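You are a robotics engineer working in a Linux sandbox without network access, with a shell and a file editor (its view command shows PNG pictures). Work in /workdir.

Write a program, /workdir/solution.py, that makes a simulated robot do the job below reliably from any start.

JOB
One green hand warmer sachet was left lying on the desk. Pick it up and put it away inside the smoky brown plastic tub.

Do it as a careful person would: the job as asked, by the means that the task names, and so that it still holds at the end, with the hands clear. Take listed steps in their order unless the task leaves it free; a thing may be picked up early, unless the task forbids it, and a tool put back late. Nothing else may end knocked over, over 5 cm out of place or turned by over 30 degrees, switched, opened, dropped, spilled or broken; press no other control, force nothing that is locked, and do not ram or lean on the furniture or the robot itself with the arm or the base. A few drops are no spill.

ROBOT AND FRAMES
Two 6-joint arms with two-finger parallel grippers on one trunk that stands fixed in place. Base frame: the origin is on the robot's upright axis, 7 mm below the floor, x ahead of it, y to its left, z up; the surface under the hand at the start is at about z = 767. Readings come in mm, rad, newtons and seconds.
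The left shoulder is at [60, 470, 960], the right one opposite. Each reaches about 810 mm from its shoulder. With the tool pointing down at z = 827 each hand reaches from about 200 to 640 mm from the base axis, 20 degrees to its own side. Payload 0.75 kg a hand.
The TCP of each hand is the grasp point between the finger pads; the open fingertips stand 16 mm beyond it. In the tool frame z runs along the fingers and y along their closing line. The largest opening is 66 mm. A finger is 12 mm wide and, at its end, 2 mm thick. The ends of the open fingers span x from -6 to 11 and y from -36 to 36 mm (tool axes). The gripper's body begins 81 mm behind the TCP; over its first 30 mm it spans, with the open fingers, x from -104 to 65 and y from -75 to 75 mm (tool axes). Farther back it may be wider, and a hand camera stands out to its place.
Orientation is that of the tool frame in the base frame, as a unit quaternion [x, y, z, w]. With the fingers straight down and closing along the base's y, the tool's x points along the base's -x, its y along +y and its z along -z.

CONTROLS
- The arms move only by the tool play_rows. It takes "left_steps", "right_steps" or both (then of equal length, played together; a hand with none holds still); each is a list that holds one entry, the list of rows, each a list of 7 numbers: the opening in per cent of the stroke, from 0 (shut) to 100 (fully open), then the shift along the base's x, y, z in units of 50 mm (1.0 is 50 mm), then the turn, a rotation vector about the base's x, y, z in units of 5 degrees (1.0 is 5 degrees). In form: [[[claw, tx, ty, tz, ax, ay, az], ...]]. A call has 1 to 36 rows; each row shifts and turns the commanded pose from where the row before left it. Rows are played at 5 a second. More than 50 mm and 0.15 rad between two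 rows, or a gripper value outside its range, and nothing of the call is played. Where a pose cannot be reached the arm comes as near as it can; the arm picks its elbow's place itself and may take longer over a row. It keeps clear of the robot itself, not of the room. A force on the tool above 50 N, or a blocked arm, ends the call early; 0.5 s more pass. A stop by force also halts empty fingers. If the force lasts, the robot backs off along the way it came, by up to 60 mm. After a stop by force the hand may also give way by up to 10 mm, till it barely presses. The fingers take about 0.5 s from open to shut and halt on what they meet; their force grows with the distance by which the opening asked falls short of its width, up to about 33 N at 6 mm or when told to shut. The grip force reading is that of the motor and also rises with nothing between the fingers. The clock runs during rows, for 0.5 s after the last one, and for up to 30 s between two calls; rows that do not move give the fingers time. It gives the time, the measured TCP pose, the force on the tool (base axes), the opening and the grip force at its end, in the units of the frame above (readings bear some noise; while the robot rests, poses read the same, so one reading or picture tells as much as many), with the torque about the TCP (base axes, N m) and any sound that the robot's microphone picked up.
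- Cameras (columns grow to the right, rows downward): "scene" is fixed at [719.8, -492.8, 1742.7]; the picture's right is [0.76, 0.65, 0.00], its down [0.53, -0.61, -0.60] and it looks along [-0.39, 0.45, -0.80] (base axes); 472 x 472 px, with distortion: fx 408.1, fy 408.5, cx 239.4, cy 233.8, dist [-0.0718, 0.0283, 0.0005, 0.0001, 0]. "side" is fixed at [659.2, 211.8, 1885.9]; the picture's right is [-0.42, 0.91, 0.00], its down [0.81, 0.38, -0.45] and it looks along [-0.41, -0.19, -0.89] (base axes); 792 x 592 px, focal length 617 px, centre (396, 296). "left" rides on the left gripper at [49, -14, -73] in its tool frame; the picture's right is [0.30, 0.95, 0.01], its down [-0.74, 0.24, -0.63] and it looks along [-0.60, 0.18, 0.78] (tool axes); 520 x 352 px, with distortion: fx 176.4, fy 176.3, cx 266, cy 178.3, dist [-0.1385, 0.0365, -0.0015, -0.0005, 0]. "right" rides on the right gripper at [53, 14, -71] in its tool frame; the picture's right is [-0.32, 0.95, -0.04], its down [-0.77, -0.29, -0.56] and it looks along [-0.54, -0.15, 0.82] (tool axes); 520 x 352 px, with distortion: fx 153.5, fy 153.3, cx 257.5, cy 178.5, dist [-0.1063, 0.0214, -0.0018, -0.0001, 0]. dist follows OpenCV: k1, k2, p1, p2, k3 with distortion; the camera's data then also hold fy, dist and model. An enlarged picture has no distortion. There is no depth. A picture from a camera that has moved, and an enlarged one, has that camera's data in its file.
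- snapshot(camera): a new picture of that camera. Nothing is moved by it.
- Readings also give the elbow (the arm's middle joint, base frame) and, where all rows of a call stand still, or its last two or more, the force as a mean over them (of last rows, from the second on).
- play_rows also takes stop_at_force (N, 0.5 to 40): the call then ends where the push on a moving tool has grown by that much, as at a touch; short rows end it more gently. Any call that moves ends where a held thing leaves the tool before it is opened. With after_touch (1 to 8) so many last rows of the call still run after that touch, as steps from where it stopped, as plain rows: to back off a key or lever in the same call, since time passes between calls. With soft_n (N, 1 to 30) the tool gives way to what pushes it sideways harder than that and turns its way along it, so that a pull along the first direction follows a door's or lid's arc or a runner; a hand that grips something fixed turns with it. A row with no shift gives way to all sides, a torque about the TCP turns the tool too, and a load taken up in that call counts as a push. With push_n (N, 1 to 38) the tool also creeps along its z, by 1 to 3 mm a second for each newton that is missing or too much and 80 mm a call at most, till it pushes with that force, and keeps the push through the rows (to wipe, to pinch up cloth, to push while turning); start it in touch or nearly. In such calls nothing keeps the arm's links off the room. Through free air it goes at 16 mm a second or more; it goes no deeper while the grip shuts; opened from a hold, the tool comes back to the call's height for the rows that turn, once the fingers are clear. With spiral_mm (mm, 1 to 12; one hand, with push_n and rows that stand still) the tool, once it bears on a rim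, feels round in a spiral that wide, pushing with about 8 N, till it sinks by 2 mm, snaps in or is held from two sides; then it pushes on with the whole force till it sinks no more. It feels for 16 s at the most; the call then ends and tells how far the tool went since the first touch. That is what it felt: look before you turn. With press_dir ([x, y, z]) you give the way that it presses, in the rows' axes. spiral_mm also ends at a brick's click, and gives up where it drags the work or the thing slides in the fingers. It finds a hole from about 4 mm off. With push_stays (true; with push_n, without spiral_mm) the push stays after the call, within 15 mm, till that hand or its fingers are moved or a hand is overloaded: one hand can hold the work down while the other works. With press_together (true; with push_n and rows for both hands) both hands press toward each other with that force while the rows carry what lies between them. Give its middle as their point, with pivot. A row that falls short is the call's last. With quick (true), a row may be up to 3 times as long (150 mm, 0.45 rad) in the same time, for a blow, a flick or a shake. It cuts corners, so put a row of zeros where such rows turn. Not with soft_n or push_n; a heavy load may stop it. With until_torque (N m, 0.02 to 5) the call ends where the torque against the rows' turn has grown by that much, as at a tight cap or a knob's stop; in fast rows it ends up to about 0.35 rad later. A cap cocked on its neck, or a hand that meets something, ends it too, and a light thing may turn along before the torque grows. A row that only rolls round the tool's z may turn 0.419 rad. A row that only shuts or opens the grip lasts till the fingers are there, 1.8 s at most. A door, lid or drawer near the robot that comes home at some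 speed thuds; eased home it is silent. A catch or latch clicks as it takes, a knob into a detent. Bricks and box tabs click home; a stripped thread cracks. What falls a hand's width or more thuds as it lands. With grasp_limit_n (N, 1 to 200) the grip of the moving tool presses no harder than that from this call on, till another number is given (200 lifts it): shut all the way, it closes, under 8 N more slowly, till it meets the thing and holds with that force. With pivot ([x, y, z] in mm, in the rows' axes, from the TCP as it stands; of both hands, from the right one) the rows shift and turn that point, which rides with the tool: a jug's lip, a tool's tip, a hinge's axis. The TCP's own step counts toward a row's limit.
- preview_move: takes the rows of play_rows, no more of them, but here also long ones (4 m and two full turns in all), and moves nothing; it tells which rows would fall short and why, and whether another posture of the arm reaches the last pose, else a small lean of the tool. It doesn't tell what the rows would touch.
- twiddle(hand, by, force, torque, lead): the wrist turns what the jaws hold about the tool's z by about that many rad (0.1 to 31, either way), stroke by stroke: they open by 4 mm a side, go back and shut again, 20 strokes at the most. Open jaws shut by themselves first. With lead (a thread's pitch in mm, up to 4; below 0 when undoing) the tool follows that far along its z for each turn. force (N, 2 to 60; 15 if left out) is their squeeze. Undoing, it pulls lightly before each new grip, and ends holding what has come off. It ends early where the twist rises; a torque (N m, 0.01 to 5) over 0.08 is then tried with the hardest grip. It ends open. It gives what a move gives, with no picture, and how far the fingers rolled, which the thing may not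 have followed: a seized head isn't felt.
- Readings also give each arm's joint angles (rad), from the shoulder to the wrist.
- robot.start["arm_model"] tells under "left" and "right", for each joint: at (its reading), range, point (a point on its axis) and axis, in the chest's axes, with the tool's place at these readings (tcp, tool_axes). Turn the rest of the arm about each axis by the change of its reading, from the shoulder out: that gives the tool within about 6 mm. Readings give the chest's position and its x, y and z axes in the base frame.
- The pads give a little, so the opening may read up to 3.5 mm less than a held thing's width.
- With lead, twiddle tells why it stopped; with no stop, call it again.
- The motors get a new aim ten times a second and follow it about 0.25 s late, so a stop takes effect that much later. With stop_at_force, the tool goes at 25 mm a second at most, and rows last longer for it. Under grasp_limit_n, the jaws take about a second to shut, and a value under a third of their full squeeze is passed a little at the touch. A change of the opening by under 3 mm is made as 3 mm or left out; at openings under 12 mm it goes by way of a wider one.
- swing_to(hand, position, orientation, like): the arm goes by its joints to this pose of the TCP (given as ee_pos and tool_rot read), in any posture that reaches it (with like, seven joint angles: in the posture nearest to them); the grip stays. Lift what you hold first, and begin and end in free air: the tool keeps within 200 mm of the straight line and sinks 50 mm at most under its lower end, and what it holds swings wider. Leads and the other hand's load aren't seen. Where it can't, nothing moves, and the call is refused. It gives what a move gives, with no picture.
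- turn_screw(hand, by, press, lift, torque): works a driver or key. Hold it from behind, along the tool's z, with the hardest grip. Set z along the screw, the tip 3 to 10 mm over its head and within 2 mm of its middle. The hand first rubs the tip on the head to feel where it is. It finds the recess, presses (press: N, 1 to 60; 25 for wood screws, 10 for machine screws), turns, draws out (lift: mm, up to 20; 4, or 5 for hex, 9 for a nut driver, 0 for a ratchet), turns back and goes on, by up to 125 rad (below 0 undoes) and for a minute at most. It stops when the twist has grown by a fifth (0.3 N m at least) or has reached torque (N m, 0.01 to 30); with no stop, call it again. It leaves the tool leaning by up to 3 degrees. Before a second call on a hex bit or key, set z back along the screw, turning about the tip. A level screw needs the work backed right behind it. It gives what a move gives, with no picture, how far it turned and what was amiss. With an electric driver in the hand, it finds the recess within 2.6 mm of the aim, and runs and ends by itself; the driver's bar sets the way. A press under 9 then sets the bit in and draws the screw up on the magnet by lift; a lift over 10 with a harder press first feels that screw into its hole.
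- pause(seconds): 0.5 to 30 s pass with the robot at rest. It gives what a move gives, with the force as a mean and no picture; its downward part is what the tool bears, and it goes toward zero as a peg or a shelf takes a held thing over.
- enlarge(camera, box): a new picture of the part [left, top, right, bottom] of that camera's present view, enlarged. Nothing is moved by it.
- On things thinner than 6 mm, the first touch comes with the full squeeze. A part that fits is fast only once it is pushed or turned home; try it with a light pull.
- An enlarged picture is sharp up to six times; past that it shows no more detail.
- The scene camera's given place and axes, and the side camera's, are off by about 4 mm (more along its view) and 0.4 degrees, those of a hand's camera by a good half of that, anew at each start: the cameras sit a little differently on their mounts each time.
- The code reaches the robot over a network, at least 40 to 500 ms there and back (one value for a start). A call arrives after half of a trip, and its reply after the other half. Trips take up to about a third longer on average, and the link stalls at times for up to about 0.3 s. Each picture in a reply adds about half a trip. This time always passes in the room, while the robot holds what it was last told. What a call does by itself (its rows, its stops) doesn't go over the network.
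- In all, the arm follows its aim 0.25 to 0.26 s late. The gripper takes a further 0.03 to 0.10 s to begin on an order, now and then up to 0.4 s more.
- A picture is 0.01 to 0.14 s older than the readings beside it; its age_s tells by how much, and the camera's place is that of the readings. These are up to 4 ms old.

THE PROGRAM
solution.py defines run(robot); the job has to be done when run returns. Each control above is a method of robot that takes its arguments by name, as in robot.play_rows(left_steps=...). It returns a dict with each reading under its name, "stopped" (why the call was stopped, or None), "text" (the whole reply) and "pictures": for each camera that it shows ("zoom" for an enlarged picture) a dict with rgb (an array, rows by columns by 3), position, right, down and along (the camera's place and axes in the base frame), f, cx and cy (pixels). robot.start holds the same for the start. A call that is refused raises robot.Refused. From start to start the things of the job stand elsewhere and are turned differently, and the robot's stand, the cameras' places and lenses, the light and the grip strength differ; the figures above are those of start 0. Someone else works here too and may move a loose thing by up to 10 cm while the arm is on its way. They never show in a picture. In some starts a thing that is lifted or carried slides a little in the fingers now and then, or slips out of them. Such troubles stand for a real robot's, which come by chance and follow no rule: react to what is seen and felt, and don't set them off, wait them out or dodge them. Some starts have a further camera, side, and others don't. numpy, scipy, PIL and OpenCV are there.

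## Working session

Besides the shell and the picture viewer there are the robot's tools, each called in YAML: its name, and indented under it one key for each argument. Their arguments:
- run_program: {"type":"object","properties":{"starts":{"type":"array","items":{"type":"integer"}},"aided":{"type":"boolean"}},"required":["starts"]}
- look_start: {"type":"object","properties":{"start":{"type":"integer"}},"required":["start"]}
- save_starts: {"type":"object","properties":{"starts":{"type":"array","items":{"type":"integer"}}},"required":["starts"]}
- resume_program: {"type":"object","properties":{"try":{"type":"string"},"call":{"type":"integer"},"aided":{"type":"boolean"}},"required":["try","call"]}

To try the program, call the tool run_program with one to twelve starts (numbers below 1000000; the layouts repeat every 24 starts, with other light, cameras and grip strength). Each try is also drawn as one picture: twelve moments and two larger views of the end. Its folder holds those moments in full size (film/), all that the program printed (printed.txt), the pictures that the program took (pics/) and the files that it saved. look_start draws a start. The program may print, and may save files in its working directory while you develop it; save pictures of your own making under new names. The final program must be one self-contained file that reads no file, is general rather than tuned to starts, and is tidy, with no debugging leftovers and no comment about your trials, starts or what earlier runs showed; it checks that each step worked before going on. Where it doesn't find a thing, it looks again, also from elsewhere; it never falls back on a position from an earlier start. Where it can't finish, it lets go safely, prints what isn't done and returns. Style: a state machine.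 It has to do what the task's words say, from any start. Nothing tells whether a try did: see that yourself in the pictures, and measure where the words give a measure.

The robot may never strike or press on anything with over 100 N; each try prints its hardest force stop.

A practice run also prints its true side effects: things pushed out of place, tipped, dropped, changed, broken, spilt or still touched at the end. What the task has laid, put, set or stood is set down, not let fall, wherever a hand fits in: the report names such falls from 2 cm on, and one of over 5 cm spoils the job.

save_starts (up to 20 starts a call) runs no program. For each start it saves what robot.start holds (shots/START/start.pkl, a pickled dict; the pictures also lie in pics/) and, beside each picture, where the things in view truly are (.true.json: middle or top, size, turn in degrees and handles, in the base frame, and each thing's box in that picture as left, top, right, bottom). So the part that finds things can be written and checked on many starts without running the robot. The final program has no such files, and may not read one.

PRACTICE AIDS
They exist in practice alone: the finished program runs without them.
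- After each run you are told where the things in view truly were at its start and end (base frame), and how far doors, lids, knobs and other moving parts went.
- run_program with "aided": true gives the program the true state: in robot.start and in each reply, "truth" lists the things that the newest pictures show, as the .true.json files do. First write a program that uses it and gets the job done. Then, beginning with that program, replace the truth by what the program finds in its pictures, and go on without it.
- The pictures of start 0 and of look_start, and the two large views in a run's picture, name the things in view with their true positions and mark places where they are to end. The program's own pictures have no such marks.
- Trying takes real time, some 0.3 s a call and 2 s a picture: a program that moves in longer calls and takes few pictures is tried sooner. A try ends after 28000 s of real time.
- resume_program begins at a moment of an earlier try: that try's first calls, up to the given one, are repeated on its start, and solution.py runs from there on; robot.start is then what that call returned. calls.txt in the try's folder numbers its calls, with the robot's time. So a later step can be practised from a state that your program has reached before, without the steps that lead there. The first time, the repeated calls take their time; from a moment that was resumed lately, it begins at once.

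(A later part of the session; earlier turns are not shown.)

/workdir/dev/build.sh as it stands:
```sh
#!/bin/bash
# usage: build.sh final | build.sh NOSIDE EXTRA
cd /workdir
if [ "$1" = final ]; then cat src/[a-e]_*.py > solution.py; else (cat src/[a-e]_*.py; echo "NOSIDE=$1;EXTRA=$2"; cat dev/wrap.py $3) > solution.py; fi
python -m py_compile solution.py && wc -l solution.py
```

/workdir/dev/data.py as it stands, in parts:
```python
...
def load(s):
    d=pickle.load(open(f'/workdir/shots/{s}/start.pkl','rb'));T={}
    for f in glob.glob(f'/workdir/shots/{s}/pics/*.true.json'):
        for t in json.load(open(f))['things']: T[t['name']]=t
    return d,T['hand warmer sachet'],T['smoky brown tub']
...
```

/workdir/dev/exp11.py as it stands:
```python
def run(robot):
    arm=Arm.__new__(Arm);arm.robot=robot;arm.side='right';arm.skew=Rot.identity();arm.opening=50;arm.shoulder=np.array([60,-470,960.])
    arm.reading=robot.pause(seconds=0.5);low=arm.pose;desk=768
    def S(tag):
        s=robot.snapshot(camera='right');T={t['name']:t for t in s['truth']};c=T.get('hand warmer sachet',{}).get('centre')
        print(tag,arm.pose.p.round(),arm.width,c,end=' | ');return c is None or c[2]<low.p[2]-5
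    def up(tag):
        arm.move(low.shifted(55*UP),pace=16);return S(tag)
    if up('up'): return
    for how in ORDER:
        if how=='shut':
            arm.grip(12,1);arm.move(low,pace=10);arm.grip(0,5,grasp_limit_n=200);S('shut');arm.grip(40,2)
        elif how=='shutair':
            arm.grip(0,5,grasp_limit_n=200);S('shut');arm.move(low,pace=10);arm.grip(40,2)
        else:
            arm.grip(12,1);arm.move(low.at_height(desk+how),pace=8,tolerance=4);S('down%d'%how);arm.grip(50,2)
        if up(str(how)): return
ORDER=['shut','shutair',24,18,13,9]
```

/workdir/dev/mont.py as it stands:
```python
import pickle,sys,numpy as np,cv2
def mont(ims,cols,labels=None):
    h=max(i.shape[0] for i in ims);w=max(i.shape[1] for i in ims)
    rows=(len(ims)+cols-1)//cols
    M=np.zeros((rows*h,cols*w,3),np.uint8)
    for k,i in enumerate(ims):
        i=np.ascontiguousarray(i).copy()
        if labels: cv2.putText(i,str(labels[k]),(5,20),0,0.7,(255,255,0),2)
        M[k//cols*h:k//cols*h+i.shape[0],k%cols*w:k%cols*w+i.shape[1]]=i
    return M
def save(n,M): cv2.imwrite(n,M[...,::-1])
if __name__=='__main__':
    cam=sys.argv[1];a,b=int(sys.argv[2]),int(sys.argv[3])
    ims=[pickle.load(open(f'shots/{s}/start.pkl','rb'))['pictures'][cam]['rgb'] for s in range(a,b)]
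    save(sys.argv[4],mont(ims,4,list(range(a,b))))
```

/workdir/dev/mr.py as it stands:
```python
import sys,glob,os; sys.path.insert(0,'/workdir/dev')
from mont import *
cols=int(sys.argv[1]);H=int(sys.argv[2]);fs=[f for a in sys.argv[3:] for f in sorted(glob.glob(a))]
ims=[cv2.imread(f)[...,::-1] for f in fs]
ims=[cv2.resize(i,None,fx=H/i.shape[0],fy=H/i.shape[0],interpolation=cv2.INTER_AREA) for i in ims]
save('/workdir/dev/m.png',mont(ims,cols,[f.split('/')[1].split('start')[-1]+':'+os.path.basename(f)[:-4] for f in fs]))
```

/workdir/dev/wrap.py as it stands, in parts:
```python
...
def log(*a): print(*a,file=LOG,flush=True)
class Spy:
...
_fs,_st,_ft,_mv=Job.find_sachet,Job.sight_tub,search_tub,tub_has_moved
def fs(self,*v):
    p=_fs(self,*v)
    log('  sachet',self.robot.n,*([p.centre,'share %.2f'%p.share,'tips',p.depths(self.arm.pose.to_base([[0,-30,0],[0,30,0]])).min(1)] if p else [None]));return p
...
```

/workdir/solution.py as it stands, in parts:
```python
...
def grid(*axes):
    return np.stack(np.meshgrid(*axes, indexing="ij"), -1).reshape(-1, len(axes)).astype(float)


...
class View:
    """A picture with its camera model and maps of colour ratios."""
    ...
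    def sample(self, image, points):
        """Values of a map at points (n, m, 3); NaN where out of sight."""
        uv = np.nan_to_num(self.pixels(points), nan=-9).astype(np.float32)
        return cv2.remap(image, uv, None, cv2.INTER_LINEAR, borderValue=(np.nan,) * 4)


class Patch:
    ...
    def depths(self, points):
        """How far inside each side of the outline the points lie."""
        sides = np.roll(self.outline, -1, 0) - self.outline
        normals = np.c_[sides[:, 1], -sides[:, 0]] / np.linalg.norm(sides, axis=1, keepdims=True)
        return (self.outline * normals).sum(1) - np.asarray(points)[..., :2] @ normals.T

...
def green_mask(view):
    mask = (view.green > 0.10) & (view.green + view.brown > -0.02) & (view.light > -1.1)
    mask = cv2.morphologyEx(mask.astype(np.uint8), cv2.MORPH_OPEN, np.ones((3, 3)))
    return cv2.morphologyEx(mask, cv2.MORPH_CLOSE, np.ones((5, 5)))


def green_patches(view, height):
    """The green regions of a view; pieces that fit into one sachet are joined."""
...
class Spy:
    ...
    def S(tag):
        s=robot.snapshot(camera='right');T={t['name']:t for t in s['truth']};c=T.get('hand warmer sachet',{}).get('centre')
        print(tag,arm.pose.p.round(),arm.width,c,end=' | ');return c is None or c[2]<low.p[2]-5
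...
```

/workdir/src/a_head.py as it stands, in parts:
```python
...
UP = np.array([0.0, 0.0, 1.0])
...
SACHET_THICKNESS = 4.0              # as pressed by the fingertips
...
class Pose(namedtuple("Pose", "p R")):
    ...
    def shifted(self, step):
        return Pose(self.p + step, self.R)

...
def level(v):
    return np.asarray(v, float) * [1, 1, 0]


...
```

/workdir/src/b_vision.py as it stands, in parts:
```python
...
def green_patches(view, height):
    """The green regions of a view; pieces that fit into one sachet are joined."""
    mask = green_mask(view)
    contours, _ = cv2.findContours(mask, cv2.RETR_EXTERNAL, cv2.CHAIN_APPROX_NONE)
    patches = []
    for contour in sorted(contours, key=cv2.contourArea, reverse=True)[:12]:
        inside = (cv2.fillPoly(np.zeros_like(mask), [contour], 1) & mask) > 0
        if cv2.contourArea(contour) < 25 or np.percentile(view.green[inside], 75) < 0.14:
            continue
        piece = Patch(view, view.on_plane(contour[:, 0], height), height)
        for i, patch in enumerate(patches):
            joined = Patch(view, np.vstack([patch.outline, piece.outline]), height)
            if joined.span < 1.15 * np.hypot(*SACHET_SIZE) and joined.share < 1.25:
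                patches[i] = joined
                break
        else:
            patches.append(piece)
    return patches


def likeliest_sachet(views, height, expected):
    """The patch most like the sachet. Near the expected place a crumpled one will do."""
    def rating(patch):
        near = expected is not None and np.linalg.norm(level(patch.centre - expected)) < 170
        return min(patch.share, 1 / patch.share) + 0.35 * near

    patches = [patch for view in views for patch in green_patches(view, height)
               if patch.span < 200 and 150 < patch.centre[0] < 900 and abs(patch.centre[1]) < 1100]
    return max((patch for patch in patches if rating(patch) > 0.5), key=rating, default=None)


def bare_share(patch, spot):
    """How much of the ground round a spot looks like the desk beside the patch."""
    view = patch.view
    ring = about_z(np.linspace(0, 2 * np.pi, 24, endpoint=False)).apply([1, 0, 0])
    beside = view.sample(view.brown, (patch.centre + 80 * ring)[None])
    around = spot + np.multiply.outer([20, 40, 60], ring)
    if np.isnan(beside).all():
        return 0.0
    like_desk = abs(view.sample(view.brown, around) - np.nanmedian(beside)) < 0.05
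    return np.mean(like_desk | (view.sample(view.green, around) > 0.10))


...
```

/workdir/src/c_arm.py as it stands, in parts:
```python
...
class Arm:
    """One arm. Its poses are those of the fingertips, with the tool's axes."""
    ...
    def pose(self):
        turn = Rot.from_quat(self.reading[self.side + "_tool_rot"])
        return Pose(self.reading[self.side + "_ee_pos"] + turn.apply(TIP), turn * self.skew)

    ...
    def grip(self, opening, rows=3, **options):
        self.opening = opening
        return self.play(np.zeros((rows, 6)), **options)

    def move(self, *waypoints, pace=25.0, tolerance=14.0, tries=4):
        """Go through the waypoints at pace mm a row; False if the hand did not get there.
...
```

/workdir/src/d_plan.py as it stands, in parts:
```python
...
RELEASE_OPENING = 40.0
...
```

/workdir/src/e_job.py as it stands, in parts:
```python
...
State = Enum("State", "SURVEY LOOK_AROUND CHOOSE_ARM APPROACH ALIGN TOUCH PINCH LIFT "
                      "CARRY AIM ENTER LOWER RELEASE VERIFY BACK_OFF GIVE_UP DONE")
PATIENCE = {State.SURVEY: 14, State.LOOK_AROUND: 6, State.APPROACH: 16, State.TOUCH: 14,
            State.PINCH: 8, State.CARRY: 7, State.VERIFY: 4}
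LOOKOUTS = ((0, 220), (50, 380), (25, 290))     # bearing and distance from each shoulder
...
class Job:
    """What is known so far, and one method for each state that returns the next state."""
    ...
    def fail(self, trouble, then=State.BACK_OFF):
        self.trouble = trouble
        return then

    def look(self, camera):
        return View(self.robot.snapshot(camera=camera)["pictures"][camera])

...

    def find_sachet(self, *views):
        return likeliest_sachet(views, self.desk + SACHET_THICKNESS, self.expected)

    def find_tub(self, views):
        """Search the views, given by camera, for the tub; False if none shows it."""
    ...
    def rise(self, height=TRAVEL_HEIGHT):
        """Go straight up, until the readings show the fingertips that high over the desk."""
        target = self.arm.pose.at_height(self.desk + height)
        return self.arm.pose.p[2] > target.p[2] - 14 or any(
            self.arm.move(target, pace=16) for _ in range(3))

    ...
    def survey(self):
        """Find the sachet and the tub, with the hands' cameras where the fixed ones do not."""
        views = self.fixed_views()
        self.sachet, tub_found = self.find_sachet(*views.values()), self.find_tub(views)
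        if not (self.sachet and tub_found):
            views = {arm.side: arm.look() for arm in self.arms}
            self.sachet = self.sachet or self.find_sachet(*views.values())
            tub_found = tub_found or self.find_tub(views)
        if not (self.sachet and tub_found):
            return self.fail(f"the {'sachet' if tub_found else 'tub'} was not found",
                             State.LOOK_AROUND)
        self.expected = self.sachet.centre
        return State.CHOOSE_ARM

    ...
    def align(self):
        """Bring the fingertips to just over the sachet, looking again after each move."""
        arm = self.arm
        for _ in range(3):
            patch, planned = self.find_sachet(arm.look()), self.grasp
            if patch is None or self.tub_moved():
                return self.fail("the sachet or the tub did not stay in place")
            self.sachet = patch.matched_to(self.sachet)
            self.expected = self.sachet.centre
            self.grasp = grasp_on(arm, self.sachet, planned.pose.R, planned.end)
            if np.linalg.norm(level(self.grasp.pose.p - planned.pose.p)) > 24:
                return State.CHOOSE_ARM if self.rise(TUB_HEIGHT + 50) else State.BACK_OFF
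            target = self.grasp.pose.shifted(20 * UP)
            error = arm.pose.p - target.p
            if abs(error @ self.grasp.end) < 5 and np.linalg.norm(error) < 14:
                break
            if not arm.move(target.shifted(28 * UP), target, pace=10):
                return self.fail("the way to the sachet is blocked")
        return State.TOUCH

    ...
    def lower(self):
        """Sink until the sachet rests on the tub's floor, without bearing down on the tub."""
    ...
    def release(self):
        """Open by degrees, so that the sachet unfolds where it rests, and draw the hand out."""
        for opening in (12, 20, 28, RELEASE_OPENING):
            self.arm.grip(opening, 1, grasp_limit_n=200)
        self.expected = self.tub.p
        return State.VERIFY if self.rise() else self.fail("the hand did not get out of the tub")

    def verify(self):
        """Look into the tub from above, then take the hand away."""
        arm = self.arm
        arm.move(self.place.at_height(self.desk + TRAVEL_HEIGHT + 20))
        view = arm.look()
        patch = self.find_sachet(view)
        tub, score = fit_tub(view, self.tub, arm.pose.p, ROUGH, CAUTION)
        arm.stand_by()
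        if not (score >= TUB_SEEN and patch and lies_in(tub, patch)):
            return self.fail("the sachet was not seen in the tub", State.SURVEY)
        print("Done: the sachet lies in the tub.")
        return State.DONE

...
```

resume_program:
  try: "022_start213"
  call: 54
  aided: true

```text
start 213: the program ran to its end; ended at 158 s after 19 calls; force stops 0; side effects: none; picture: runs/026_start213/film.png
truly, at the start (base frame, mm): hand warmer sachet middle [609.0, -107.0, 773.0], turned 59.0 degrees; smoky brown tub middle [355.0, 100.0, 830.0], turned 42.0 degrees
truly, at the end (base frame, mm): hand warmer sachet middle [614.0, -134.0, 776.0]; smoky brown tub middle [355.0, 100.0, 830.0], turned 42.0 degrees; mug middle [644.0, 114.0, 817.0], turned -122.0 degrees; side unit top drawer middle [548.0, 80.0, 628.0], slid to 0.0 (shut 0.0, open 360.0); desk fan speed dial middle [925.0, 104.0, 817.0], turned to 0.0 degrees (shut 0.0, open 120.0); water bottle middle [738.0, 292.0, 876.0], turned -100.0 degrees; desk lamp middle [605.0, 392.0, 997.0], turned -38.0 degrees
truly, parts that move: side unit top drawer slides from 0 (shut) to 360 (open) mm: 0 at the start, 0 to 0 on the way, 0 at the end; desk fan speed dial turns from 0 (shut) to 120 (open) degrees: 0 at the start, 0 to 0 on the way, 0 at the end; side unit middle drawer slides from 0 (shut) to 360 (open) mm: 0 at the start, 0 to 0 on the way, 0 at the end
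up [ 617. -123.  848.] 50.2 [600.0, -107.0, 825.0] | shut [ 614. -123.  793.] 0.7 [605.0, -118.0, 779.0] | shut [ 615. -122.  846.] 39.8 [602.0, -111.0, 821.0] | shut [ 615. -122.  846.] 0.7 [617.0, -100.0, 829.0] | shutair [ 614. -125.  840.] 40.0 [614.0, -134.0, 776.0] |
```

```bash
cd /workdir && sed -i "s/^ORDER=.*/ORDER=['shutair','shutair','shutair','shutair']/" dev/exp11.py && dev/build.sh 0 0 dev/exp11.py
```

```text
970 solution.py
```

resume_program:
  try: "022_start213"
  call: 54
  aided: true

```text
start 213: the program ran to its end; ended at 148 s after 11 calls; force stops 0; side effects: none; picture: runs/027_start213/film.png
truly, at the start (base frame, mm): hand warmer sachet middle [609.0, -107.0, 773.0], turned 59.0 degrees; smoky brown tub middle [355.0, 100.0, 830.0], turned 42.0 degrees
truly, at the end (base frame, mm): hand warmer sachet middle [645.0, -176.0, 776.0]; smoky brown tub middle [355.0, 100.0, 830.0], turned 42.0 degrees; mug middle [644.0, 114.0, 817.0], turned -122.0 degrees; side unit top drawer middle [548.0, 80.0, 628.0], slid to 0.0 (shut 0.0, open 360.0); desk fan speed dial middle [925.0, 104.0, 817.0], turned to 0.0 degrees (shut 0.0, open 120.0); water bottle middle [738.0, 292.0, 876.0], turned -100.0 degrees; desk lamp middle [605.0, 392.0, 997.0], turned -38.0 degrees
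truly, parts that move: side unit top drawer slides from 0 (shut) to 360 (open) mm: 0 at the start, 0 to 0 on the way, 0 at the end; desk fan speed dial turns from 0 (shut) to 120 (open) degrees: 0 at the start, 0 to 0 on the way, 0 at the end; side unit middle drawer slides from 0 (shut) to 360 (open) mm: 0 at the start, 0 to 0 on the way, 0 at the end
up [ 617. -123.  848.] 50.2 [600.0, -107.0, 825.0] | shut [ 616. -125.  847.] 0.0 [645.0, -176.0, 776.0] | shutair [ 617. -122.  849.] 40.0 [645.0, -176.0, 776.0] |
```

```bash
cd /workdir && cat dev/evalv.py dev/data.py; ls shots | wc -l; dev/build.sh final; cat > dev/distr.py <<'EOF'
import sys,glob,pickle,json;sys.path.insert(0,'/workdir')
from solution import *
np.set_printoptions(precision=2,suppress=True,linewidth=200)
good={};bad=[]
for d in sorted(glob.glob('/workdir/shots/*'),key=lambda s:int(s.split('/')[-1])):
    st=pickle.load(open(d+'/start.pkl','rb'));S=None
    for f in glob.glob(d+'/pics/*.true.json'):
        t=json.load(open(f));t=t if isinstance(t,list) else t.get('things',t)
        for x in t:
            if 'sachet' in x['name']: S=np.array(x['centre'])
    if S is None: continue
    for c,p in st['pictures'].items():
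        v=View(p);m=green_mask(v).astype(np.float32)
        for q in green_patches(v,764):
            if not(q.span<200 and 150<q.centre[0]<900 and abs(q.centre[1])<1100): continue
            g=q.centre+grid(range(-80,81,3),range(-80,81,3),[0]);g=g[q.depths(g).min(1)>0][None]
            if g.shape[1]<3: continue
            k=v.sample(m,g)>.5
            f=[q.share,q.span,k.mean()]+[np.nanmedian(v.sample(i,g)[k]) for i in(v.green,v.green+v.brown,v.light)]
            if np.linalg.norm(q.centre[:2]-S[:2])<70: good.setdefault(c,[]).append(f)
            elif q.share>.08: bad.append((d.split('/')[-1],c,q.centre[:2].round(),round(np.linalg.norm(q.centre[:2]-S[:2])),np.array(f)))
for c,f in good.items(): print(c,len(f));print(np.percentile(f,[0,5,50,95,100],axis=0))
print(len(bad))
for b in sorted(bad,key=lambda b:-min(b[4][0],1/b[4][0]))[:30]: print(*b)
EOF
python dev/distr.py
```

```text
import sys,time; sys.path.insert(0,'dev')
from data import *; from mont import *
exec(open('src/a_head.py').read()+open('src/b_vision.py').read())
np.set_printoptions(precision=0,suppress=True)
def terr(tub,t):
    return tub.p[:2]-t['centre'][:2],(np.degrees(heading(tub.R.apply([1,0,0])))-t['yaw']+90)%180-90
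if __name__=='__main__':
  for s in range(int(sys.argv[1]),int(sys.argv[2])):
    d,a,t=load(s);o=''
    for cam in('scene','side'):
        if cam not in d['pictures']: continue
        v=View(d['pictures'][cam]);desk=t['foot_top_z'][0]
        t0=time.time();tub,sc=search_tub(v,desk);e,y=terr(tub,t)
        o+=f' | T{e} {y:.0f} s{sc:.2f} '+' '.join(f"S{np.linalg.norm(p.centre[:2]-a['centre'][:2]):.0f}/{p.share:.2f}" for p in green_patches(v,desk+4))
    print(s,o)
  print(time.time()-t0)
import pickle,json,glob,numpy as np
def load(s):
    d=pickle.load(open(f'/workdir/shots/{s}/start.pkl','rb'));T={}
    for f in glob.glob(f'/workdir/shots/{s}/pics/*.true.json'):
        for t in json.load(open(f))['things']: T[t['name']]=t
    return d,T['hand warmer sachet'],T['smoky brown tub']
def loadpic(f):
    import cv2
    p=json.load(open(f[:-4]+'.json'))
    p={k:(np.array(v,float) if isinstance(v,list) else v) for k,v in p.items()}
    p['rgb']=np.ascontiguousarray(cv2.imread(f)[...,::-1]);return p
40
893 solution.py
scene 40
[[  0.86 128.1    0.64   0.18   0.03  -0.41]
 [  0.9  130.98   0.68   0.19   0.07  -0.39]
 [  0.99 139.35   0.74   0.24   0.12  -0.19]
 [  1.06 142.55   0.77   0.28   0.21  -0.01]
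 [  1.08 143.42   0.79   0.3    0.24   0.04]]
right 37
[[  0.02  20.4    0.62   0.15   0.03  -0.27]
 [  0.45 106.18   0.69   0.19   0.05  -0.21]
 [  0.93 133.52   0.76   0.23   0.1   -0.1 ]
 [  1.07 144.59   0.84   0.27   0.15   0.05]
 [  1.12 147.82   1.     0.28   0.2    0.16]]
side 40
[[  0.94 136.22   0.7    0.22   0.03  -0.3 ]
 [  0.95 136.72   0.71   0.23   0.05  -0.29]
 [  0.99 139.94   0.74   0.28   0.11  -0.09]
 [  1.05 142.89   0.76   0.34   0.18   0.06]
 [  1.06 145.09   0.76   0.36   0.21   0.14]]
left 14
[[  0.06  40.54   0.66   0.15   0.11  -0.53]
 [  0.1   48.59   0.66   0.15   0.11  -0.52]
 [  0.18  78.32   0.86   0.17   0.15  -0.36]
 [  0.46 106.67   0.97   0.22   0.21  -0.15]
 [  0.69 122.14   0.97   0.24   0.21  -0.11]]
45
33 right [ 826. -824.] 826 [  0.96 172.17   0.98   0.14   0.75  -0.94]
1 right [ 811. -888.] 815 [  1.15 198.74   0.9    0.21   0.72  -0.78]
23 right [ 870. -873.] 865 [  1.18 191.81   0.98   0.16   0.74  -0.64]
26 right [ 795. -931.] 758 [  1.37 190.76   0.97   0.16   0.81  -0.83]
31 right [ 781. -474.] 477 [  0.49 153.55   0.99   0.13   0.65  -0.77]
16 right [ 837. -530.] 458 [  0.47 168.41   0.99   0.17   0.6   -0.6 ]
24 right [ 852. -325.] 416 [ 0.39 93.72  0.84  0.17  0.07 -0.1 ]
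28 right [ 856. -604.] 475 [  0.38 148.19   0.99   0.16   0.6   -0.7 ]
36 scene [ 791. -382.] 417 [ 0.34 85.81  0.75  0.23  0.25 -0.25]
28 left [837. 203.] 468 [ 0.34 92.66  0.76  0.21  0.15 -0.23]
39 right [ 731. -533.] 396 [  0.33 126.19   0.99   0.15   0.56  -0.7 ]
18 left [815. 104.] 395 [ 0.32 76.19  0.73  0.18  0.19 -0.18]
15 right [ 751. -527.] 399 [  0.32 152.26   0.98   0.16   0.55  -0.67]
36 right [ 728. -320.] 388 [ 0.3  69.69  0.82  0.16  0.11  0.07]
30 left [893. 108.] 470 [ 0.29 76.78  0.94  0.26  0.24 -0.14]
29 right [ 761. -632.] 489 [  0.26 113.93   0.98   0.15   0.54  -0.59]
27 left [886. 209.] 519 [ 0.25 74.29  1.    0.24  0.21  0.03]
37 scene [861. 280.] 560 [ 0.24 66.83  0.87  0.29  0.38 -0.29]
16 left [880. 219.] 405 [ 0.23 73.65  0.98  0.23  0.23 -0.2 ]
12 right [ 716. -323.] 376 [ 0.22 60.69  0.78  0.18  0.12 -0.04]
6 left [889.  98.] 459 [ 0.21 68.15  0.95  0.19  0.19 -0.16]
11 left [870. 226.] 475 [ 0.2  59.85  0.95  0.22  0.18 -0.22]
22 left [891.  93.] 341 [ 0.19 61.21  0.96  0.28  0.23 -0.36]
17 left [837. 188.] 391 [ 0.19 66.98  0.91  0.2   0.2  -0.25]
35 left [854. 225.] 461 [ 0.17 63.44  0.99  0.3   0.23 -0.26]
4 left [832. 201.] 464 [ 0.17 59.48  1.    0.24  0.24 -0.15]
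8 left [880.  55.] 347 [ 0.17 61.85  1.    0.26  0.25 -0.28]
21 left [738. 326.] 452 [ 0.16 62.49  0.98  0.27  0.23 -0.14]
32 left [892.  61.] 360 [ 0.16 54.98  0.97  0.27  0.31 -0.16]
2 left [788. 218.] 435 [ 0.16 60.6   0.94  0.18  0.17 -0.11]
```

```bash
cd /workdir && python - <<'EOF'
import re
def sub(f,a,b):
    s=open(f).read();assert s.count(a)==1,(f,a,s.count(a));open(f,'w').write(s.replace(a,b))
V='src/b_vision.py';J='src/e_job.py'
sub(V,'''        if cv2.contourArea(contour) < 25 or np.percentile(view.green[inside], 75) < 0.14:
            continue
''','''        if cv2.contourArea(contour) < 25:
            continue
        pale = np.percentile(view.green[inside], 75) < 0.14
        yellowish = np.median((view.green + view.brown)[inside]) > 0.5
        if pale or yellowish:
            continue
''')
sub(V,'''def likeliest_sachet(views, height, expected):
    """The patch most like the sachet. Near the expected place a crumpled one will do."""
    def rating(patch):
        near = expected is not None and np.linalg.norm(level(patch.centre - expected)) < 170
        return min(patch.share, 1 / patch.share) + 0.35 * near
''','''def likeliest_sachet(views, height, expected, anywhere):
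    """The patch most like the sachet. Near the expected place a crumpled one will do."""
    def rating(patch):
        fit = min(patch.share, 1 / patch.share)
        if expected is not None and np.linalg.norm(level(patch.centre - expected)) < 170:
            return fit + 0.4
        return fit if anywhere else 0
''')
sub(V,'''def bare_share(patch, spot):''','''def green_shift(before, after):
    """The share of the green that differs between two views, where no dark finger hides it."""
    lit = (np.minimum(before.light, after.light) > -0.8).astype(np.uint8)
    a, b = (green_mask(view) & cv2.erode(lit, np.ones((5, 5))) for view in (before, after))
    return cv2.erode(a ^ b, np.ones((3, 3))).sum() / ((a | b).sum() + 200)


def bare_share(patch, spot):''')
sub(J,'''    def find_sachet(self, *views):
        return likeliest_sachet(views, self.desk + SACHET_THICKNESS, self.expected)
''','''    def find_sachet(self, *views, anywhere=False):
        return likeliest_sachet(views, self.desk + SACHET_THICKNESS, self.expected, anywhere)
''')
sub(J,'''        self.sachet, tub_found = self.find_sachet(*views.values()), self.find_tub(views)
''','''        self.sachet = self.find_sachet(*views.values(), anywhere=True)
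        tub_found = self.find_tub(views)
''')
sub(J,'''self.sachet or self.find_sachet(*views.values())''','''self.sachet or self.find_sachet(*views.values(), anywhere=True)''')
sub(J,'''            if np.linalg.norm(level(self.grasp.pose.p - planned.pose.p)) > 24:
''','''            shift = np.linalg.norm(level(self.grasp.pose.p - planned.pose.p))
            if shift + abs(self.grasp.shortfall - planned.shortfall) > 24:
''')
sub(J,'LOWER RELEASE VERIFY','LOWER RELEASE DRAW_OUT VERIFY')
sub(J,'State.CARRY: 7, State.VERIFY: 4','State.CARRY: 7, State.RELEASE: 6, State.VERIFY: 4')
sub(J,'''        """Open by degrees, so that the sachet unfolds where it rests, and draw the hand out."""
''','''        """Open by degrees, so that the sachet unfolds where it rests."""
''')
sub(J,'''        self.expected = self.tub.p
        return State.VERIFY if''','''        self.expected = self.tub.p
        return State.DRAW_OUT

    def draw_out(self):
        """Leave the tub, unless the sachet still follows a finger: then squeeze it off."""
        arm = self.arm
        arm.move(arm.pose.shifted(50 * UP), pace=16, tolerance=20)
        before = arm.look()
        arm.grip(14, 1)
        if green_shift(before, arm.look()) > 0.3:
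            arm.move(self.place.shifted(25 * UP), pace=8, tries=2)
            arm.grip(0, 5)
            return self.fail("the sachet is caught on a finger", State.LOWER)
        arm.opening = RELEASE_OPENING
        return State.VERIFY if''')
sub('dev/wrap.py','''def fs(self,*v):
    p=_fs(self,*v)''','''_gs=green_shift
def green_shift(a,b):
    r=_gs(a,b);log('  shift %.2f'%r);PATH.append('%.2f'%r);return r
def fs(self,*v,**k):
    p=_fs(self,*v,**k)''')
EOF
cat > dev/exp12.py <<'EOF'
def run(robot):
    robot=Spy(robot)
    arm=Arm.__new__(Arm);arm.robot=robot;arm.side='right';arm.skew=Rot.identity();arm.opening=40;arm.shoulder=np.array([60,-470,960.])
    arm.reading=robot.pause(seconds=0.5);arm.grip(40,1)
    job=Job.__new__(Job);job.robot=robot;job.arm=arm;job.desk=arm.pose.p[2]-26;job.place=arm.pose.shifted(7*UP);job.sightings={};job.tub=arm.pose;job.trouble=''
    st=State.DRAW_OUT
    for n in range(12):
        st=getattr(job,st.name.lower())();PATH.append(robot.T['hand warmer sachet']['centre'])
        if st in(State.VERIFY,State.BACK_OFF):break
    print(*PATH)
EOF
dev/build.sh 0 0 dev/exp12.py
```

```text
993 solution.py
```

resume_program:
  try: "022_start213"
  call: 54
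  aided: true

```text
start 213: the program ran to its end; ended at 147 s after 11 calls; force stops 0; side effects: none; picture: runs/028_start213/film.png
truly, at the start (base frame, mm): hand warmer sachet middle [609.0, -107.0, 773.0], turned 59.0 degrees; smoky brown tub middle [355.0, 100.0, 830.0], turned 42.0 degrees
truly, at the end (base frame, mm): hand warmer sachet middle [608.0, -125.0, 776.0]; smoky brown tub middle [355.0, 100.0, 830.0], turned 42.0 degrees; mug middle [644.0, 114.0, 817.0], turned -122.0 degrees; side unit top drawer middle [548.0, 80.0, 628.0], slid to 0.0 (shut 0.0, open 360.0); desk fan speed dial middle [925.0, 104.0, 817.0], turned to 0.0 degrees (shut 0.0, open 120.0); water bottle middle [738.0, 292.0, 876.0], turned -100.0 degrees; desk lamp middle [605.0, 392.0, 997.0], turned -38.0 degrees
truly, parts that move: side unit top drawer slides from 0 (shut) to 360 (open) mm: 0 at the start, 0 to 0 on the way, 0 at the end; desk fan speed dial turns from 0 (shut) to 120 (open) degrees: 0 at the start, 0 to 0 on the way, 0 at the end; side unit middle drawer slides from 0 (shut) to 360 (open) mm: 0 at the start, 0 to 0 on the way, 0 at the end
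dra 0.38 ! [608.0, -124.0, 777.0] low ! 63 [608.0, -125.0, 776.0]
```

resume_program:
  try: "025_start211"
  call: 81
  aided: true

```text
start 211: the program ran to its end; ended at 163 s after 8 calls; force stops 0; side effects: none; picture: runs/029_start211/film.png
truly, at the start (base frame, mm): hand warmer sachet middle [579.0, -206.0, 762.0], turned -87.0 degrees; smoky brown tub middle [443.0, 48.0, 820.0], turned -139.0 degrees
truly, at the end (base frame, mm): hand warmer sachet middle [620.0, -267.0, 765.0]; smoky brown tub middle [443.0, 48.0, 820.0], turned -139.0 degrees; mug middle [758.0, 68.0, 806.0], turned -70.0 degrees; side unit top drawer middle [617.0, -12.0, 618.0], slid to 0.0 (shut 0.0, open 360.0)
truly, parts that move: side unit top drawer slides from 0 (shut) to 360 (open) mm: 0 at the start, 0 to 0 on the way, 0 at the end; desk fan speed dial turns from 0 (shut) to 120 (open) degrees: 0 at the start, 0 to 0 on the way, 0 at the end; side unit middle drawer slides from 0 (shut) to 360 (open) mm: 0 at the start, 0 to 0 on the way, 0 at the end
dra 0.00 [620.0, -267.0, 765.0]
```

```bash
cd /workdir && cat runs/028_start213/log.txt | dev/sq; cat runs/029_start211/log.txt | dev/sq; python dev/mr.py 2 352 'runs/028_start213/pics/*.png' 'runs/029_start211/pics/*.png'; grep -A12 '^ENTER' runs/018_start*/log.txt | head -45 | sed 's/runs.*log.txt//' | dev/sq 120
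```

```text
 2 r 134.2 [0. 0. 0.] -> [610.8 -129 807.6] F [12.6 8.2 3.6] w 40 0 S [591 -105 781] T [355 100 830]
DRAW_OUT
 3 r 136 [-0.2 -0.1 49.9] -> [606 -131.5 827.6] F [5 3 -7.6] w 40 0.1 S [588 -109 796] T [355 100 830]
 4 r 137.5 [4.6 2.4 29.9] -> [612.1 -128.5 860.9] F [35.4 20.4 -0.7] w 40 0 S [603 -109 824] T [355 100 830]
 6 r 139.2 [0. 0. 0.] -> [612.1 -129.1 860.7] F [-6.7 -3.9 -7] w 14.1 0 S [612 -119 823] T [355 100 830]
 shift 0.38
 8 r 141.4 [-1.3 0.1 -21.1] -> [613.3 -128.4 858.2] F [-25.1 -14.1 -3] w 14.1 0 S [614 -121 820] T [355 100 830]
 9 r 142.8 [-2.5 -0.6 -18.6] -> [612.2 -129.5 848.9] F [-20 -11.8 1.9] w 14.1 0.1 S [613 -123 811] T [355 100 830]
 10 r 144.9 [0. 0. 0.] -> [612.1 -128.7 847.4] F [11.1 5.8 5.2] w 0 25.3 S [608 -124 777] T [355 100 830]
 FAIL the sachet is caught on a finger
LOWER
 11 r 146.4 [-1.3 -0.3 -32.8] -> [611.9 -128.8 844.8] F [3.7 1.7 0.9] w 0 24.9 stopped in row 1 (hand): the held thing left the tool; the commanded pose is now the S [608
 FAIL the hand did not get down into the tub
 AT [13.5 0.8 -34.8] over desk 63
 tail [55.7 55.7 54.7 55.7] lowest 7.625308876373538
 2 r 156.3 [0. 0. 0.] -> [616.1 -272.9 797.6] F [-22.2 -5.8 2.7] w 39.4 0.1 S [625 -268 773] T [443 48 820]
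DRAW_OUT
 3 r 158 [0. 0. 50.] -> [609.2 -274.5 819.8] F [-3.1 -0.7 -8.3] w 39.4 0.1 S [620 -267 765] T [443 48 820]
 4 r 159.2 [6.9 1.6 27.8] -> [619.2 -271.4 846.6] F [-2 -0.1 -8.2] w 39.4 0 S [620 -267 765] T [443 48 820]
 6 r 160.3 [0. 0. 0.] -> [619.3 -271.3 847.5] F [2.2 0.5 -6.9] w 13.6 0.1 S [620 -267 765] T [443 48 820]
 shift 0.00
 8 r 163 [-2.5 -0.9 133.4] -> [623.9 -270.6 981.3] F [-3.1 0 -8.5] w 39.4 0.1 S [620 -267 765] T [443 48 820]
:ENTER
- SIGHT 30 True 0.32 [1.9 -2.6 -1.2] yaw -1.2 skew [0.4 0.8 0. ] abs [416.4 -31.4 764.4]
- moved False 0.38/0.28[0 -7] 0.40/0.20[0 0] 0.39/0.24[0 0]
- 33 r 61 [1.7 -2.2 -51.8] -> [422.5 -35.9 868.2] F [5.3 5.5 5.5] w 2 6.4 S [416 -19 834] T [418 -29 830]
- place [-0. -6. 33.] [-49. 0. -0. 0.] desk 768 tubz 764
- tail [10.1 29.1 -8.9 36.1] lowest 48.361509400755494
-LOWER
- moved False 0.36/0.26[7 -7] 0.40/0.22[0 0]
- 36 r 65.2 [-0.4 -1.1 -54.7] -> [422 -37.3 814.4] F [4.4 6.8 6] w 1.7 5.4 S [425 -16 790] T [418 -29 830]
- AT [-0.3 -6.2 33.9] over desk 31
- tail [23.3 20.3 0.3 -11.7] lowest 7.361509400755494
-RELEASE
- 37 r 67 [0. 0. 0.] -> [422 -38.1 813.2] F [-6.3 -8 -2.3] w 11.9 0 S [427 -18 786] T [418 -29 830]
--
:ENTER
- SIGHT 31 True 0.33 [-0.9 3. 0.6] yaw 0.5 skew [-0.1 2. -0. ] abs [348.1 54.5 754.1]
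- moved False 0.51/0.33[0 0] 0.35/0.26[0 0] 0.35/0.21[0 0]
- 34 r 61.4 [0.2 5.1 -50.3] -> [346.7 51.7 855.8] F [-1.3 -3.7 3.8] w 4.2 3.4 S [348 64 828] T [351 49 820]
- place [0. 0. 33.] [219.9 7.5 2. -0. ] desk 758 tubz 754
- tail [-0.7 43.3 53.3 16.3] lowest 28.545171050314593
-LOWER
- moved False 0.50/0.32[0 0] 0.36/0.23[0 0]
- 37 r 65 [-1.7 -0.8 -53.2] -> [344.4 51.5 806.2] F [2.7 3.7 5.1] w 3.4 3.5 S [338 67 788] T [329 52 820]
- AT [0.9 -0.2 36.6] over desk 32
- tail [23.8 10.8 10.8 24.8] lowest 7.545171050314593
-RELEASE
- 38 r 66.7 [0. 0. 0.] -> [343.2 50.7 802] F [-7.6 -14.9 2.4] w 12.2 0.7 S [334 65 782] T [328 52 820]
--
:ENTER
- SIGHT 28 True 0.24 [-0.1 -2.2 -0.5] yaw 0.1 skew [-0.9 1.4 0. ] abs [447.4 33.3 747.6]
- moved False 0.56/0.26[0 0] 0.51/0.33[0 0] 0.28/0.20[0 0]
- 31 r 53.3 [1.4 -0.2 -49.4] -> [457.4 29.4 847.3] F [-10.7 -14.3 1] w 1.6 4.9 S [477 32 827] T [445 32 815]
- place [12. -6. 33.] [-59.3 9.2 -11.6 0. ] desk 751 tubz 748
- tail [2.1 48.1 3.1 -24.9] lowest 33.36708242760062
-LOWER
- moved False 0.61/0.29[0 0] 0.49/0.33[0 0]
- 34 r 57.1 [0.9 0.3 -51.4] -> [458.4 28.3 795.7] F [-15 -21.7 3] w 2 5.6 S [479 34 783] T [445 32 815]
- AT [11.3 -7.4 32.7] over desk 30
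- tail [-17.7 18.3 2.3 -23.7] lowest 11.367082427600621
-RELEASE
- 35 r 58.2 [0. 0. 0.] -> [458.3 27.7 794.1] F [-12 -16.2 2.6] w 12 0.5 S [482 36 776] T [445 32 815]
--
:ENTER
- SIGHT 29 True 0.26 [2.7 -2. 0.5] yaw 0.8 skew [0.5 0.5 0. ] abs [398.8 158.5 758.5]
- moved False 0.69/0.31[0 0] 0.26/0.15[0 0] 0.28/0.19[0 0]
```

View /workdir/dev/m.png

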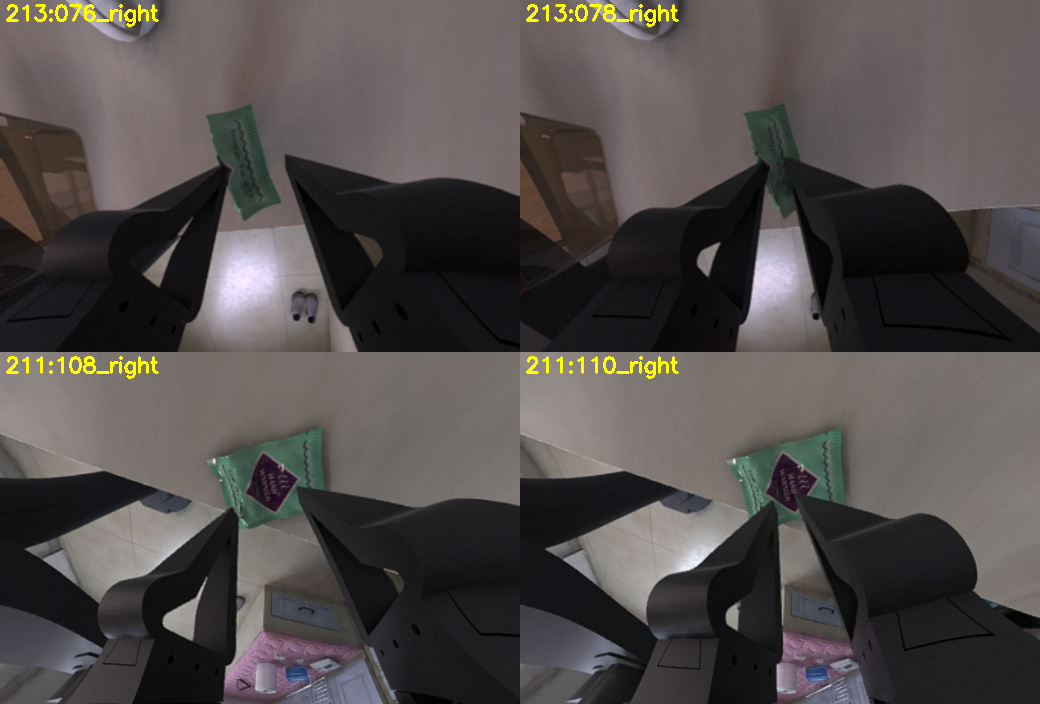

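```bash
cd /workdir && python - <<'EOF'
def sub(f,a,b):
    s=open(f).read();assert s.count(a)==1,(f,a,s.count(a));open(f,'w').write(s.replace(a,b))
J='src/e_job.py'
sub(J,'''        arm.move(arm.pose.shifted(50 * UP), pace=16, tolerance=20)
''','''        self.rise(self.place.p[2] - self.desk + 50)
''')
sub(J,'''> 0.3:
            arm.move(self.place.shifted(25 * UP), pace=8, tries=2)
            arm.grip(0, 5)
            return self.fail("the sachet is caught on a finger", State.LOWER)''','''> 0.2:
            arm.move(self.place.shifted(12 * UP), pace=8)
            arm.grip(0, 5)
            return self.fail("the sachet is caught on a finger", State.RELEASE)''')
EOF
dev/build.sh 0 0
```

```text
983 solution.py
```

run_program:
  starts: [312,313,314,315,316,317,318,319,320,321,322,323]
  aided: true

```text
start 312: the program ran to its end; ended at 62 s after 52 calls; force stops 0; side effects: none; picture: runs/030_start312/film.png
truly, at the start (base frame, mm): hand warmer sachet middle [446.0, -417.0, 771.0], turned 78.0 degrees; smoky brown tub middle [368.0, -215.0, 828.0], turned -160.0 degrees
truly, at the end (base frame, mm): hand warmer sachet middle [352.0, -230.0, 778.0]; smoky brown tub middle [368.0, -215.0, 828.0], turned -160.0 degrees
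truly, parts that move: side unit top drawer slides from 0 (shut) to 360 (open) mm: 0 at the start, 0 to 0 on the way, 0 at the end; desk fan speed dial turns from 0 (shut) to 120 (open) degrees: 0 at the start, 0 to 0 on the way, 0 at the end; desk fan vanes turns from 0 (shut) to 180 (open) degrees: 0 at the start, 0 to 0 on the way, 0 at the end; side unit middle drawer slides from 0 (shut) to 360 (open) mm: 27.5 at the start, 27.5 to 27.5 on the way, 27.5 at the end; desk lamp switch slides from 0 (shut) to 2 (open) mm: -0 at the start, -0 to -0 on the way, -0 at the end
Done: the sachet lies in the tub.
sur cho R app ali cho R app ali tou pin lif car aim ent low 31 rel dra 0.02 ver

start 313: the program ran to its end; ended at 99 s after 61 calls; force stops 0; side effects: hand warmer sachet was let fall 4 cm into its place; picture: runs/030_start313/film.png
truly, at the start (base frame, mm): hand warmer sachet middle [606.0, -99.0, 767.0], turned 31.0 degrees; smoky brown tub middle [495.0, 87.0, 824.0], turned 33.0 degrees
truly, at the end (base frame, mm): hand warmer sachet middle [495.0, 92.0, 774.0]; smoky brown tub middle [496.0, 87.0, 824.0], turned 33.0 degrees
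truly, parts that move: side unit top drawer slides from 0 (shut) to 360 (open) mm: 64.1 at the start, 64.1 to 64.1 on the way, 64.1 at the end; side unit middle drawer slides from 0 (shut) to 360 (open) mm: 0 at the start, 0 to 0 on the way, 0 at the end; desk fan speed dial turns from 0 (shut) to 120 (open) degrees: 0 at the start, 0 to 0 on the way, 0 at the end; desk fan vanes turns from 0 (shut) to 180 (open) degrees: 0 at the start, 0 to 0 on the way, 0 at the end
Done: the sachet lies in the tub.
sur cho R app ali cho R app ali tou pin lif car aim ent low 64 rel dra 0.00 ver

start 314: the program ran to its end; ended at 79 s after 59 calls; force stops 0; side effects: hand warmer sachet was let fall 3 cm into its place; picture: runs/030_start314/film.png
truly, at the start (base frame, mm): hand warmer sachet middle [637.0, -190.0, 758.0], turned -11.0 degrees; smoky brown tub middle [397.0, 112.0, 816.0], turned -138.0 degrees; lid middle [745.0, 160.0, 965.0], turned -110.0 degrees
truly, at the end (base frame, mm): hand warmer sachet middle [409.0, 139.0, 766.0]; smoky brown tub middle [397.0, 112.0, 816.0], turned -138.0 degrees
truly, parts that move: side unit top drawer slides from 0 (shut) to 360 (open) mm: 0 at the start, 0 to 0 on the way, 0 at the end; desk fan speed dial turns from 0 (shut) to 120 (open) degrees: 0 at the start, 0 to 0 on the way, 0 at the end; desk fan vanes turns from 0 (shut) to 180 (open) degrees: 0 at the start, 0 to 0 on the way, 0 at the end; side unit middle drawer slides from 0 (shut) to 360 (open) mm: 36 at the start, 36 to 36 on the way, 36 at the end
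Done: the sachet lies in the tub.
sur cho R app ali cho R app ali tou pin lif car aim ent low 37 rel dra 0.02 ver

start 315: the program ran to its end; ended at 79 s after 46 calls; force stops 0; side effects: none; picture: runs/030_start315/film.png
truly, at the start (base frame, mm): hand warmer sachet middle [489.0, -124.0, 761.0], turned 141.0 degrees; smoky brown tub middle [353.0, 34.0, 819.0], turned 139.0 degrees
truly, at the end (base frame, mm): hand warmer sachet middle [341.0, 44.0, 768.0]; smoky brown tub middle [353.0, 34.0, 819.0], turned 139.0 degrees
truly, parts that move: side unit top drawer slides from 0 (shut) to 360 (open) mm: 0 at the start, 0 to 0 on the way, 0 at the end; desk fan speed dial turns from 0 (shut) to 120 (open) degrees: 0 at the start, 0 to 0 on the way, 0 at the end; side unit middle drawer slides from 0 (shut) to 360 (open) mm: 0 at the start, 0 to 0 on the way, 0 at the end
Done: the sachet lies in the tub.
sur cho R app ali tou pin lif car aim ent low 36 rel dra 0.01 ver

start 316: the program ran to its end; ended at 68 s after 50 calls; force stops 0; side effects: none; picture: runs/030_start316/film.png
truly, at the start (base frame, mm): hand warmer sachet middle [603.0, -202.0, 760.0], turned 97.0 degrees; smoky brown tub middle [432.0, -48.0, 818.0], turned -36.0 degrees
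truly, at the end (base frame, mm): hand warmer sachet middle [438.0, -40.0, 765.0]; smoky brown tub middle [432.0, -48.0, 818.0], turned -36.0 degrees
truly, parts that move: side unit top drawer slides from 0 (shut) to 360 (open) mm: 0 at the start, 0 to 0 on the way, 0 at the end; desk fan speed dial turns from 0 (shut) to 120 (open) degrees: 0 at the start, 0 to 0 on the way, 0 at the end; side unit middle drawer slides from 0 (shut) to 360 (open) mm: 0 at the start, 0 to 0 on the way, 0 at the end; desk fan vanes turns from 0 (shut) to 180 (open) degrees: 0 at the start, 0 to 0 on the way, 0 at the end
Done: the sachet lies in the tub.
sur cho R app ali tou pin lif car aim ent low 32 rel dra 0.01 ver

start 317: the program ran to its end; ended at 99 s after 71 calls; force stops 0; side effects: none; picture: runs/030_start317/film.png
truly, at the start (base frame, mm): hand warmer sachet middle [615.0, -165.0, 772.0], turned -166.0 degrees; smoky brown tub middle [418.0, -29.0, 830.0], turned -134.0 degrees
truly, at the end (base frame, mm): hand warmer sachet middle [412.0, -33.0, 784.0]; smoky brown tub middle [418.0, -29.0, 830.0], turned -134.0 degrees
truly, parts that move: side unit top drawer slides from 0 (shut) to 360 (open) mm: 0 at the start, 0 to 0 on the way, 0 at the end; desk fan speed dial turns from 0 (shut) to 120 (open) degrees: 0 at the start, 0 to 0 on the way, 0 at the end; desk fan vanes turns from 0 (shut) to 180 (open) degrees: 0 at the start, 0 to 0 on the way, 0 at the end; side unit middle drawer slides from 0 (shut) to 360 (open) mm: 0 at the start, 0 to 0 on the way, 0 at the end; desk lamp switch slides from 0 (shut) to 2 (open) mm: -0 at the start, -0 to -0 on the way, -0 at the end
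Done: the sachet lies in the tub.
sur cho R app ali cho R app ali tou pin lif car aim ent low 29 rel dra 0.58 ! rel dra 0.02 ver

start 318: the program ran to its end; ended at 84 s after 59 calls; force stops 0; side effects: none; picture: runs/030_start318/film.png
truly, at the start (base frame, mm): hand warmer sachet middle [580.0, -242.0, 771.0], turned 160.0 degrees; smoky brown tub middle [467.0, -32.0, 828.0], turned 36.0 degrees
truly, at the end (base frame, mm): hand warmer sachet middle [474.0, -33.0, 778.0]; smoky brown tub middle [467.0, -32.0, 828.0], turned 36.0 degrees
truly, parts that move: side unit top drawer slides from 0 (shut) to 360 (open) mm: 0 at the start, 0 to 0 on the way, 0 at the end; desk fan speed dial turns from 0 (shut) to 120 (open) degrees: 0 at the start, 0 to 0 on the way, 0 at the end; desk fan vanes turns from 0 (shut) to 180 (open) degrees: 0 at the start, 0 to 0 on the way, 0 at the end; desk lamp switch slides from 0 (shut) to 2 (open) mm: -0 at the start, -0 to -0 on the way, -0 at the end
Done: the sachet lies in the tub.
sur cho R app ali cho R app ali tou pin lif car aim ent low 33 rel dra 0.00 ver

start 319: the program ran to its end; ended at 85 s after 80 calls; force stops 0; side effects: none; picture: runs/030_start319/film.png
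truly, at the start (base frame, mm): hand warmer sachet middle [542.0, -62.0, 762.0], turned -27.0 degrees; smoky brown tub middle [351.0, 49.0, 820.0], turned 135.0 degrees
truly, at the end (base frame, mm): hand warmer sachet middle [355.0, 53.0, 777.0]; smoky brown tub middle [351.0, 49.0, 820.0], turned 135.0 degrees
truly, parts that move: side unit top drawer slides from 0 (shut) to 360 (open) mm: 0 at the start, 0 to 0 on the way, 0 at the end; desk fan speed dial turns from 0 (shut) to 120 (open) degrees: 0 at the start, 0 to 0 on the way, 0 at the end; side unit middle drawer slides from 0 (shut) to 360 (open) mm: 58.6 at the start, 58.6 to 58.6 on the way, 58.6 at the end
Done: the sachet lies in the tub.
sur cho R app ali tou ali tou ali tou pin lif car aim ent low 34 rel dra 0.02 ver

start 320: the program ran to its end; ended at 132 s after 82 calls; force stops 0; side effects: none; picture: runs/030_start320/film.png
truly, at the start (base frame, mm): hand warmer sachet middle [569.0, -98.0, 757.0], turned 134.0 degrees; smoky brown tub middle [445.0, 32.0, 815.0], turned 29.0 degrees
truly, at the end (base frame, mm): hand warmer sachet middle [475.0, 49.0, 766.0]; smoky brown tub middle [446.0, 34.0, 815.0], turned 29.0 degrees
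truly, parts that move: side unit top drawer slides from 0 (shut) to 360 (open) mm: 0 at the start, 0 to 0 on the way, 0 at the end; desk fan speed dial turns from 0 (shut) to 120 (open) degrees: 0 at the start, 0 to 0 on the way, 0 at the end; side unit middle drawer slides from 0 (shut) to 360 (open) mm: 0 at the start, 0 to 0 on the way, 0 at the end; desk fan vanes turns from 0 (shut) to 180 (open) degrees: 0 at the start, 0 to 0 on the way, 0 at the end; desk lamp switch slides from 0 (shut) to 2 (open) mm: -0 at the start, -0 to -0 on the way, -0 at the end
Done: the sachet lies in the tub.
sur cho R app ali cho R app ali tou pin lif car aim ent low 28 rel dra 0.27 ! rel dra 0.31 ! rel dra 0.05 ver

start 321: the program ran to its end; ended at 70 s after 46 calls; force stops 0; side effects: none; picture: runs/030_start321/film.png
truly, at the start (base frame, mm): hand warmer sachet middle [579.0, -36.0, 761.0], turned -98.0 degrees; smoky brown tub middle [401.0, 149.0, 819.0], turned -141.0 degrees
truly, at the end (base frame, mm): hand warmer sachet middle [402.0, 154.0, 769.0]; smoky brown tub middle [401.0, 149.0, 819.0], turned -141.0 degrees
truly, parts that move: side unit top drawer slides from 0 (shut) to 360 (open) mm: 44 at the start, 44 to 44 on the way, 44 at the end; desk fan speed dial turns from 0 (shut) to 120 (open) degrees: 0 at the start, 0 to 0 on the way, 0 at the end; side unit middle drawer slides from 0 (shut) to 360 (open) mm: 29.8 at the start, 29.8 to 29.8 on the way, 29.8 at the end; desk lamp switch slides from 0 (shut) to 2 (open) mm: -0 at the start, -0 to -0 on the way, -0 at the end; desk fan vanes turns from 0 (shut) to 180 (open) degrees: 0 at the start, 0 to 0 on the way, 0 at the end
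Done: the sachet lies in the tub.
sur cho L app ali tou pin lif car aim ent low 35 rel dra 0.00 ver

start 322: the program ran to its end; ended at 81 s after 40 calls; force stops 0; side effects: hand warmer sachet was let fall 3 cm into its place; picture: runs/030_start322/film.png
truly, at the start (base frame, mm): hand warmer sachet middle [520.0, -122.0, 758.0], turned -169.0 degrees; smoky brown tub middle [446.0, 72.0, 816.0], turned -139.0 degrees
truly, at the end (base frame, mm): hand warmer sachet middle [462.0, 84.0, 764.0]; smoky brown tub middle [446.0, 72.0, 816.0], turned -139.0 degrees
truly, parts that move: side unit top drawer slides from 0 (shut) to 360 (open) mm: 0 at the start, 0 to 0 on the way, 0 at the end; side unit middle drawer slides from 0 (shut) to 360 (open) mm: 0 at the start, 0 to 0 on the way, 0 at the end; desk lamp switch slides from 0 (shut) to 2 (open) mm: -0 at the start, -0 to -0 on the way, -0 at the end
Done: the sachet lies in the tub.
sur cho R app ali tou pin lif car aim ent ! bac sur cho L ver

start 323: the program ran to its end; ended at 134 s after 62 calls; force stops 0; side effects: none; picture: runs/030_start323/film.png
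truly, at the start (base frame, mm): hand warmer sachet middle [496.0, -67.0, 767.0], turned -53.0 degrees; smoky brown tub middle [415.0, 89.0, 825.0], turned 32.0 degrees
truly, at the end (base frame, mm): hand warmer sachet middle [460.0, 125.0, 801.0]; smoky brown tub middle [415.0, 89.0, 825.0], turned 32.0 degrees
truly, parts that move: side unit top drawer slides from 0 (shut) to 360 (open) mm: 0 at the start, 0 to 0 on the way, 0 at the end; side unit middle drawer slides from 0 (shut) to 360 (open) mm: 0 at the start, 0 to 0 on the way, 0 at the end; desk fan speed dial turns from 0 (shut) to 120 (open) degrees: 0 at the start, 0 to 0 on the way, 0 at the end
Not done: the sachet is not known to be in the tub; neither arm can get at both sachet and tub.
sur cho R app ali cho R app ali tou pin lif car ! bac sur cho ! R LOOK sur cho ! R LOOK sur cho ! R LOOK sur cho ! R LOOK sur cho ! R LOOK sur cho ! R LOOK sur cho ! R
```

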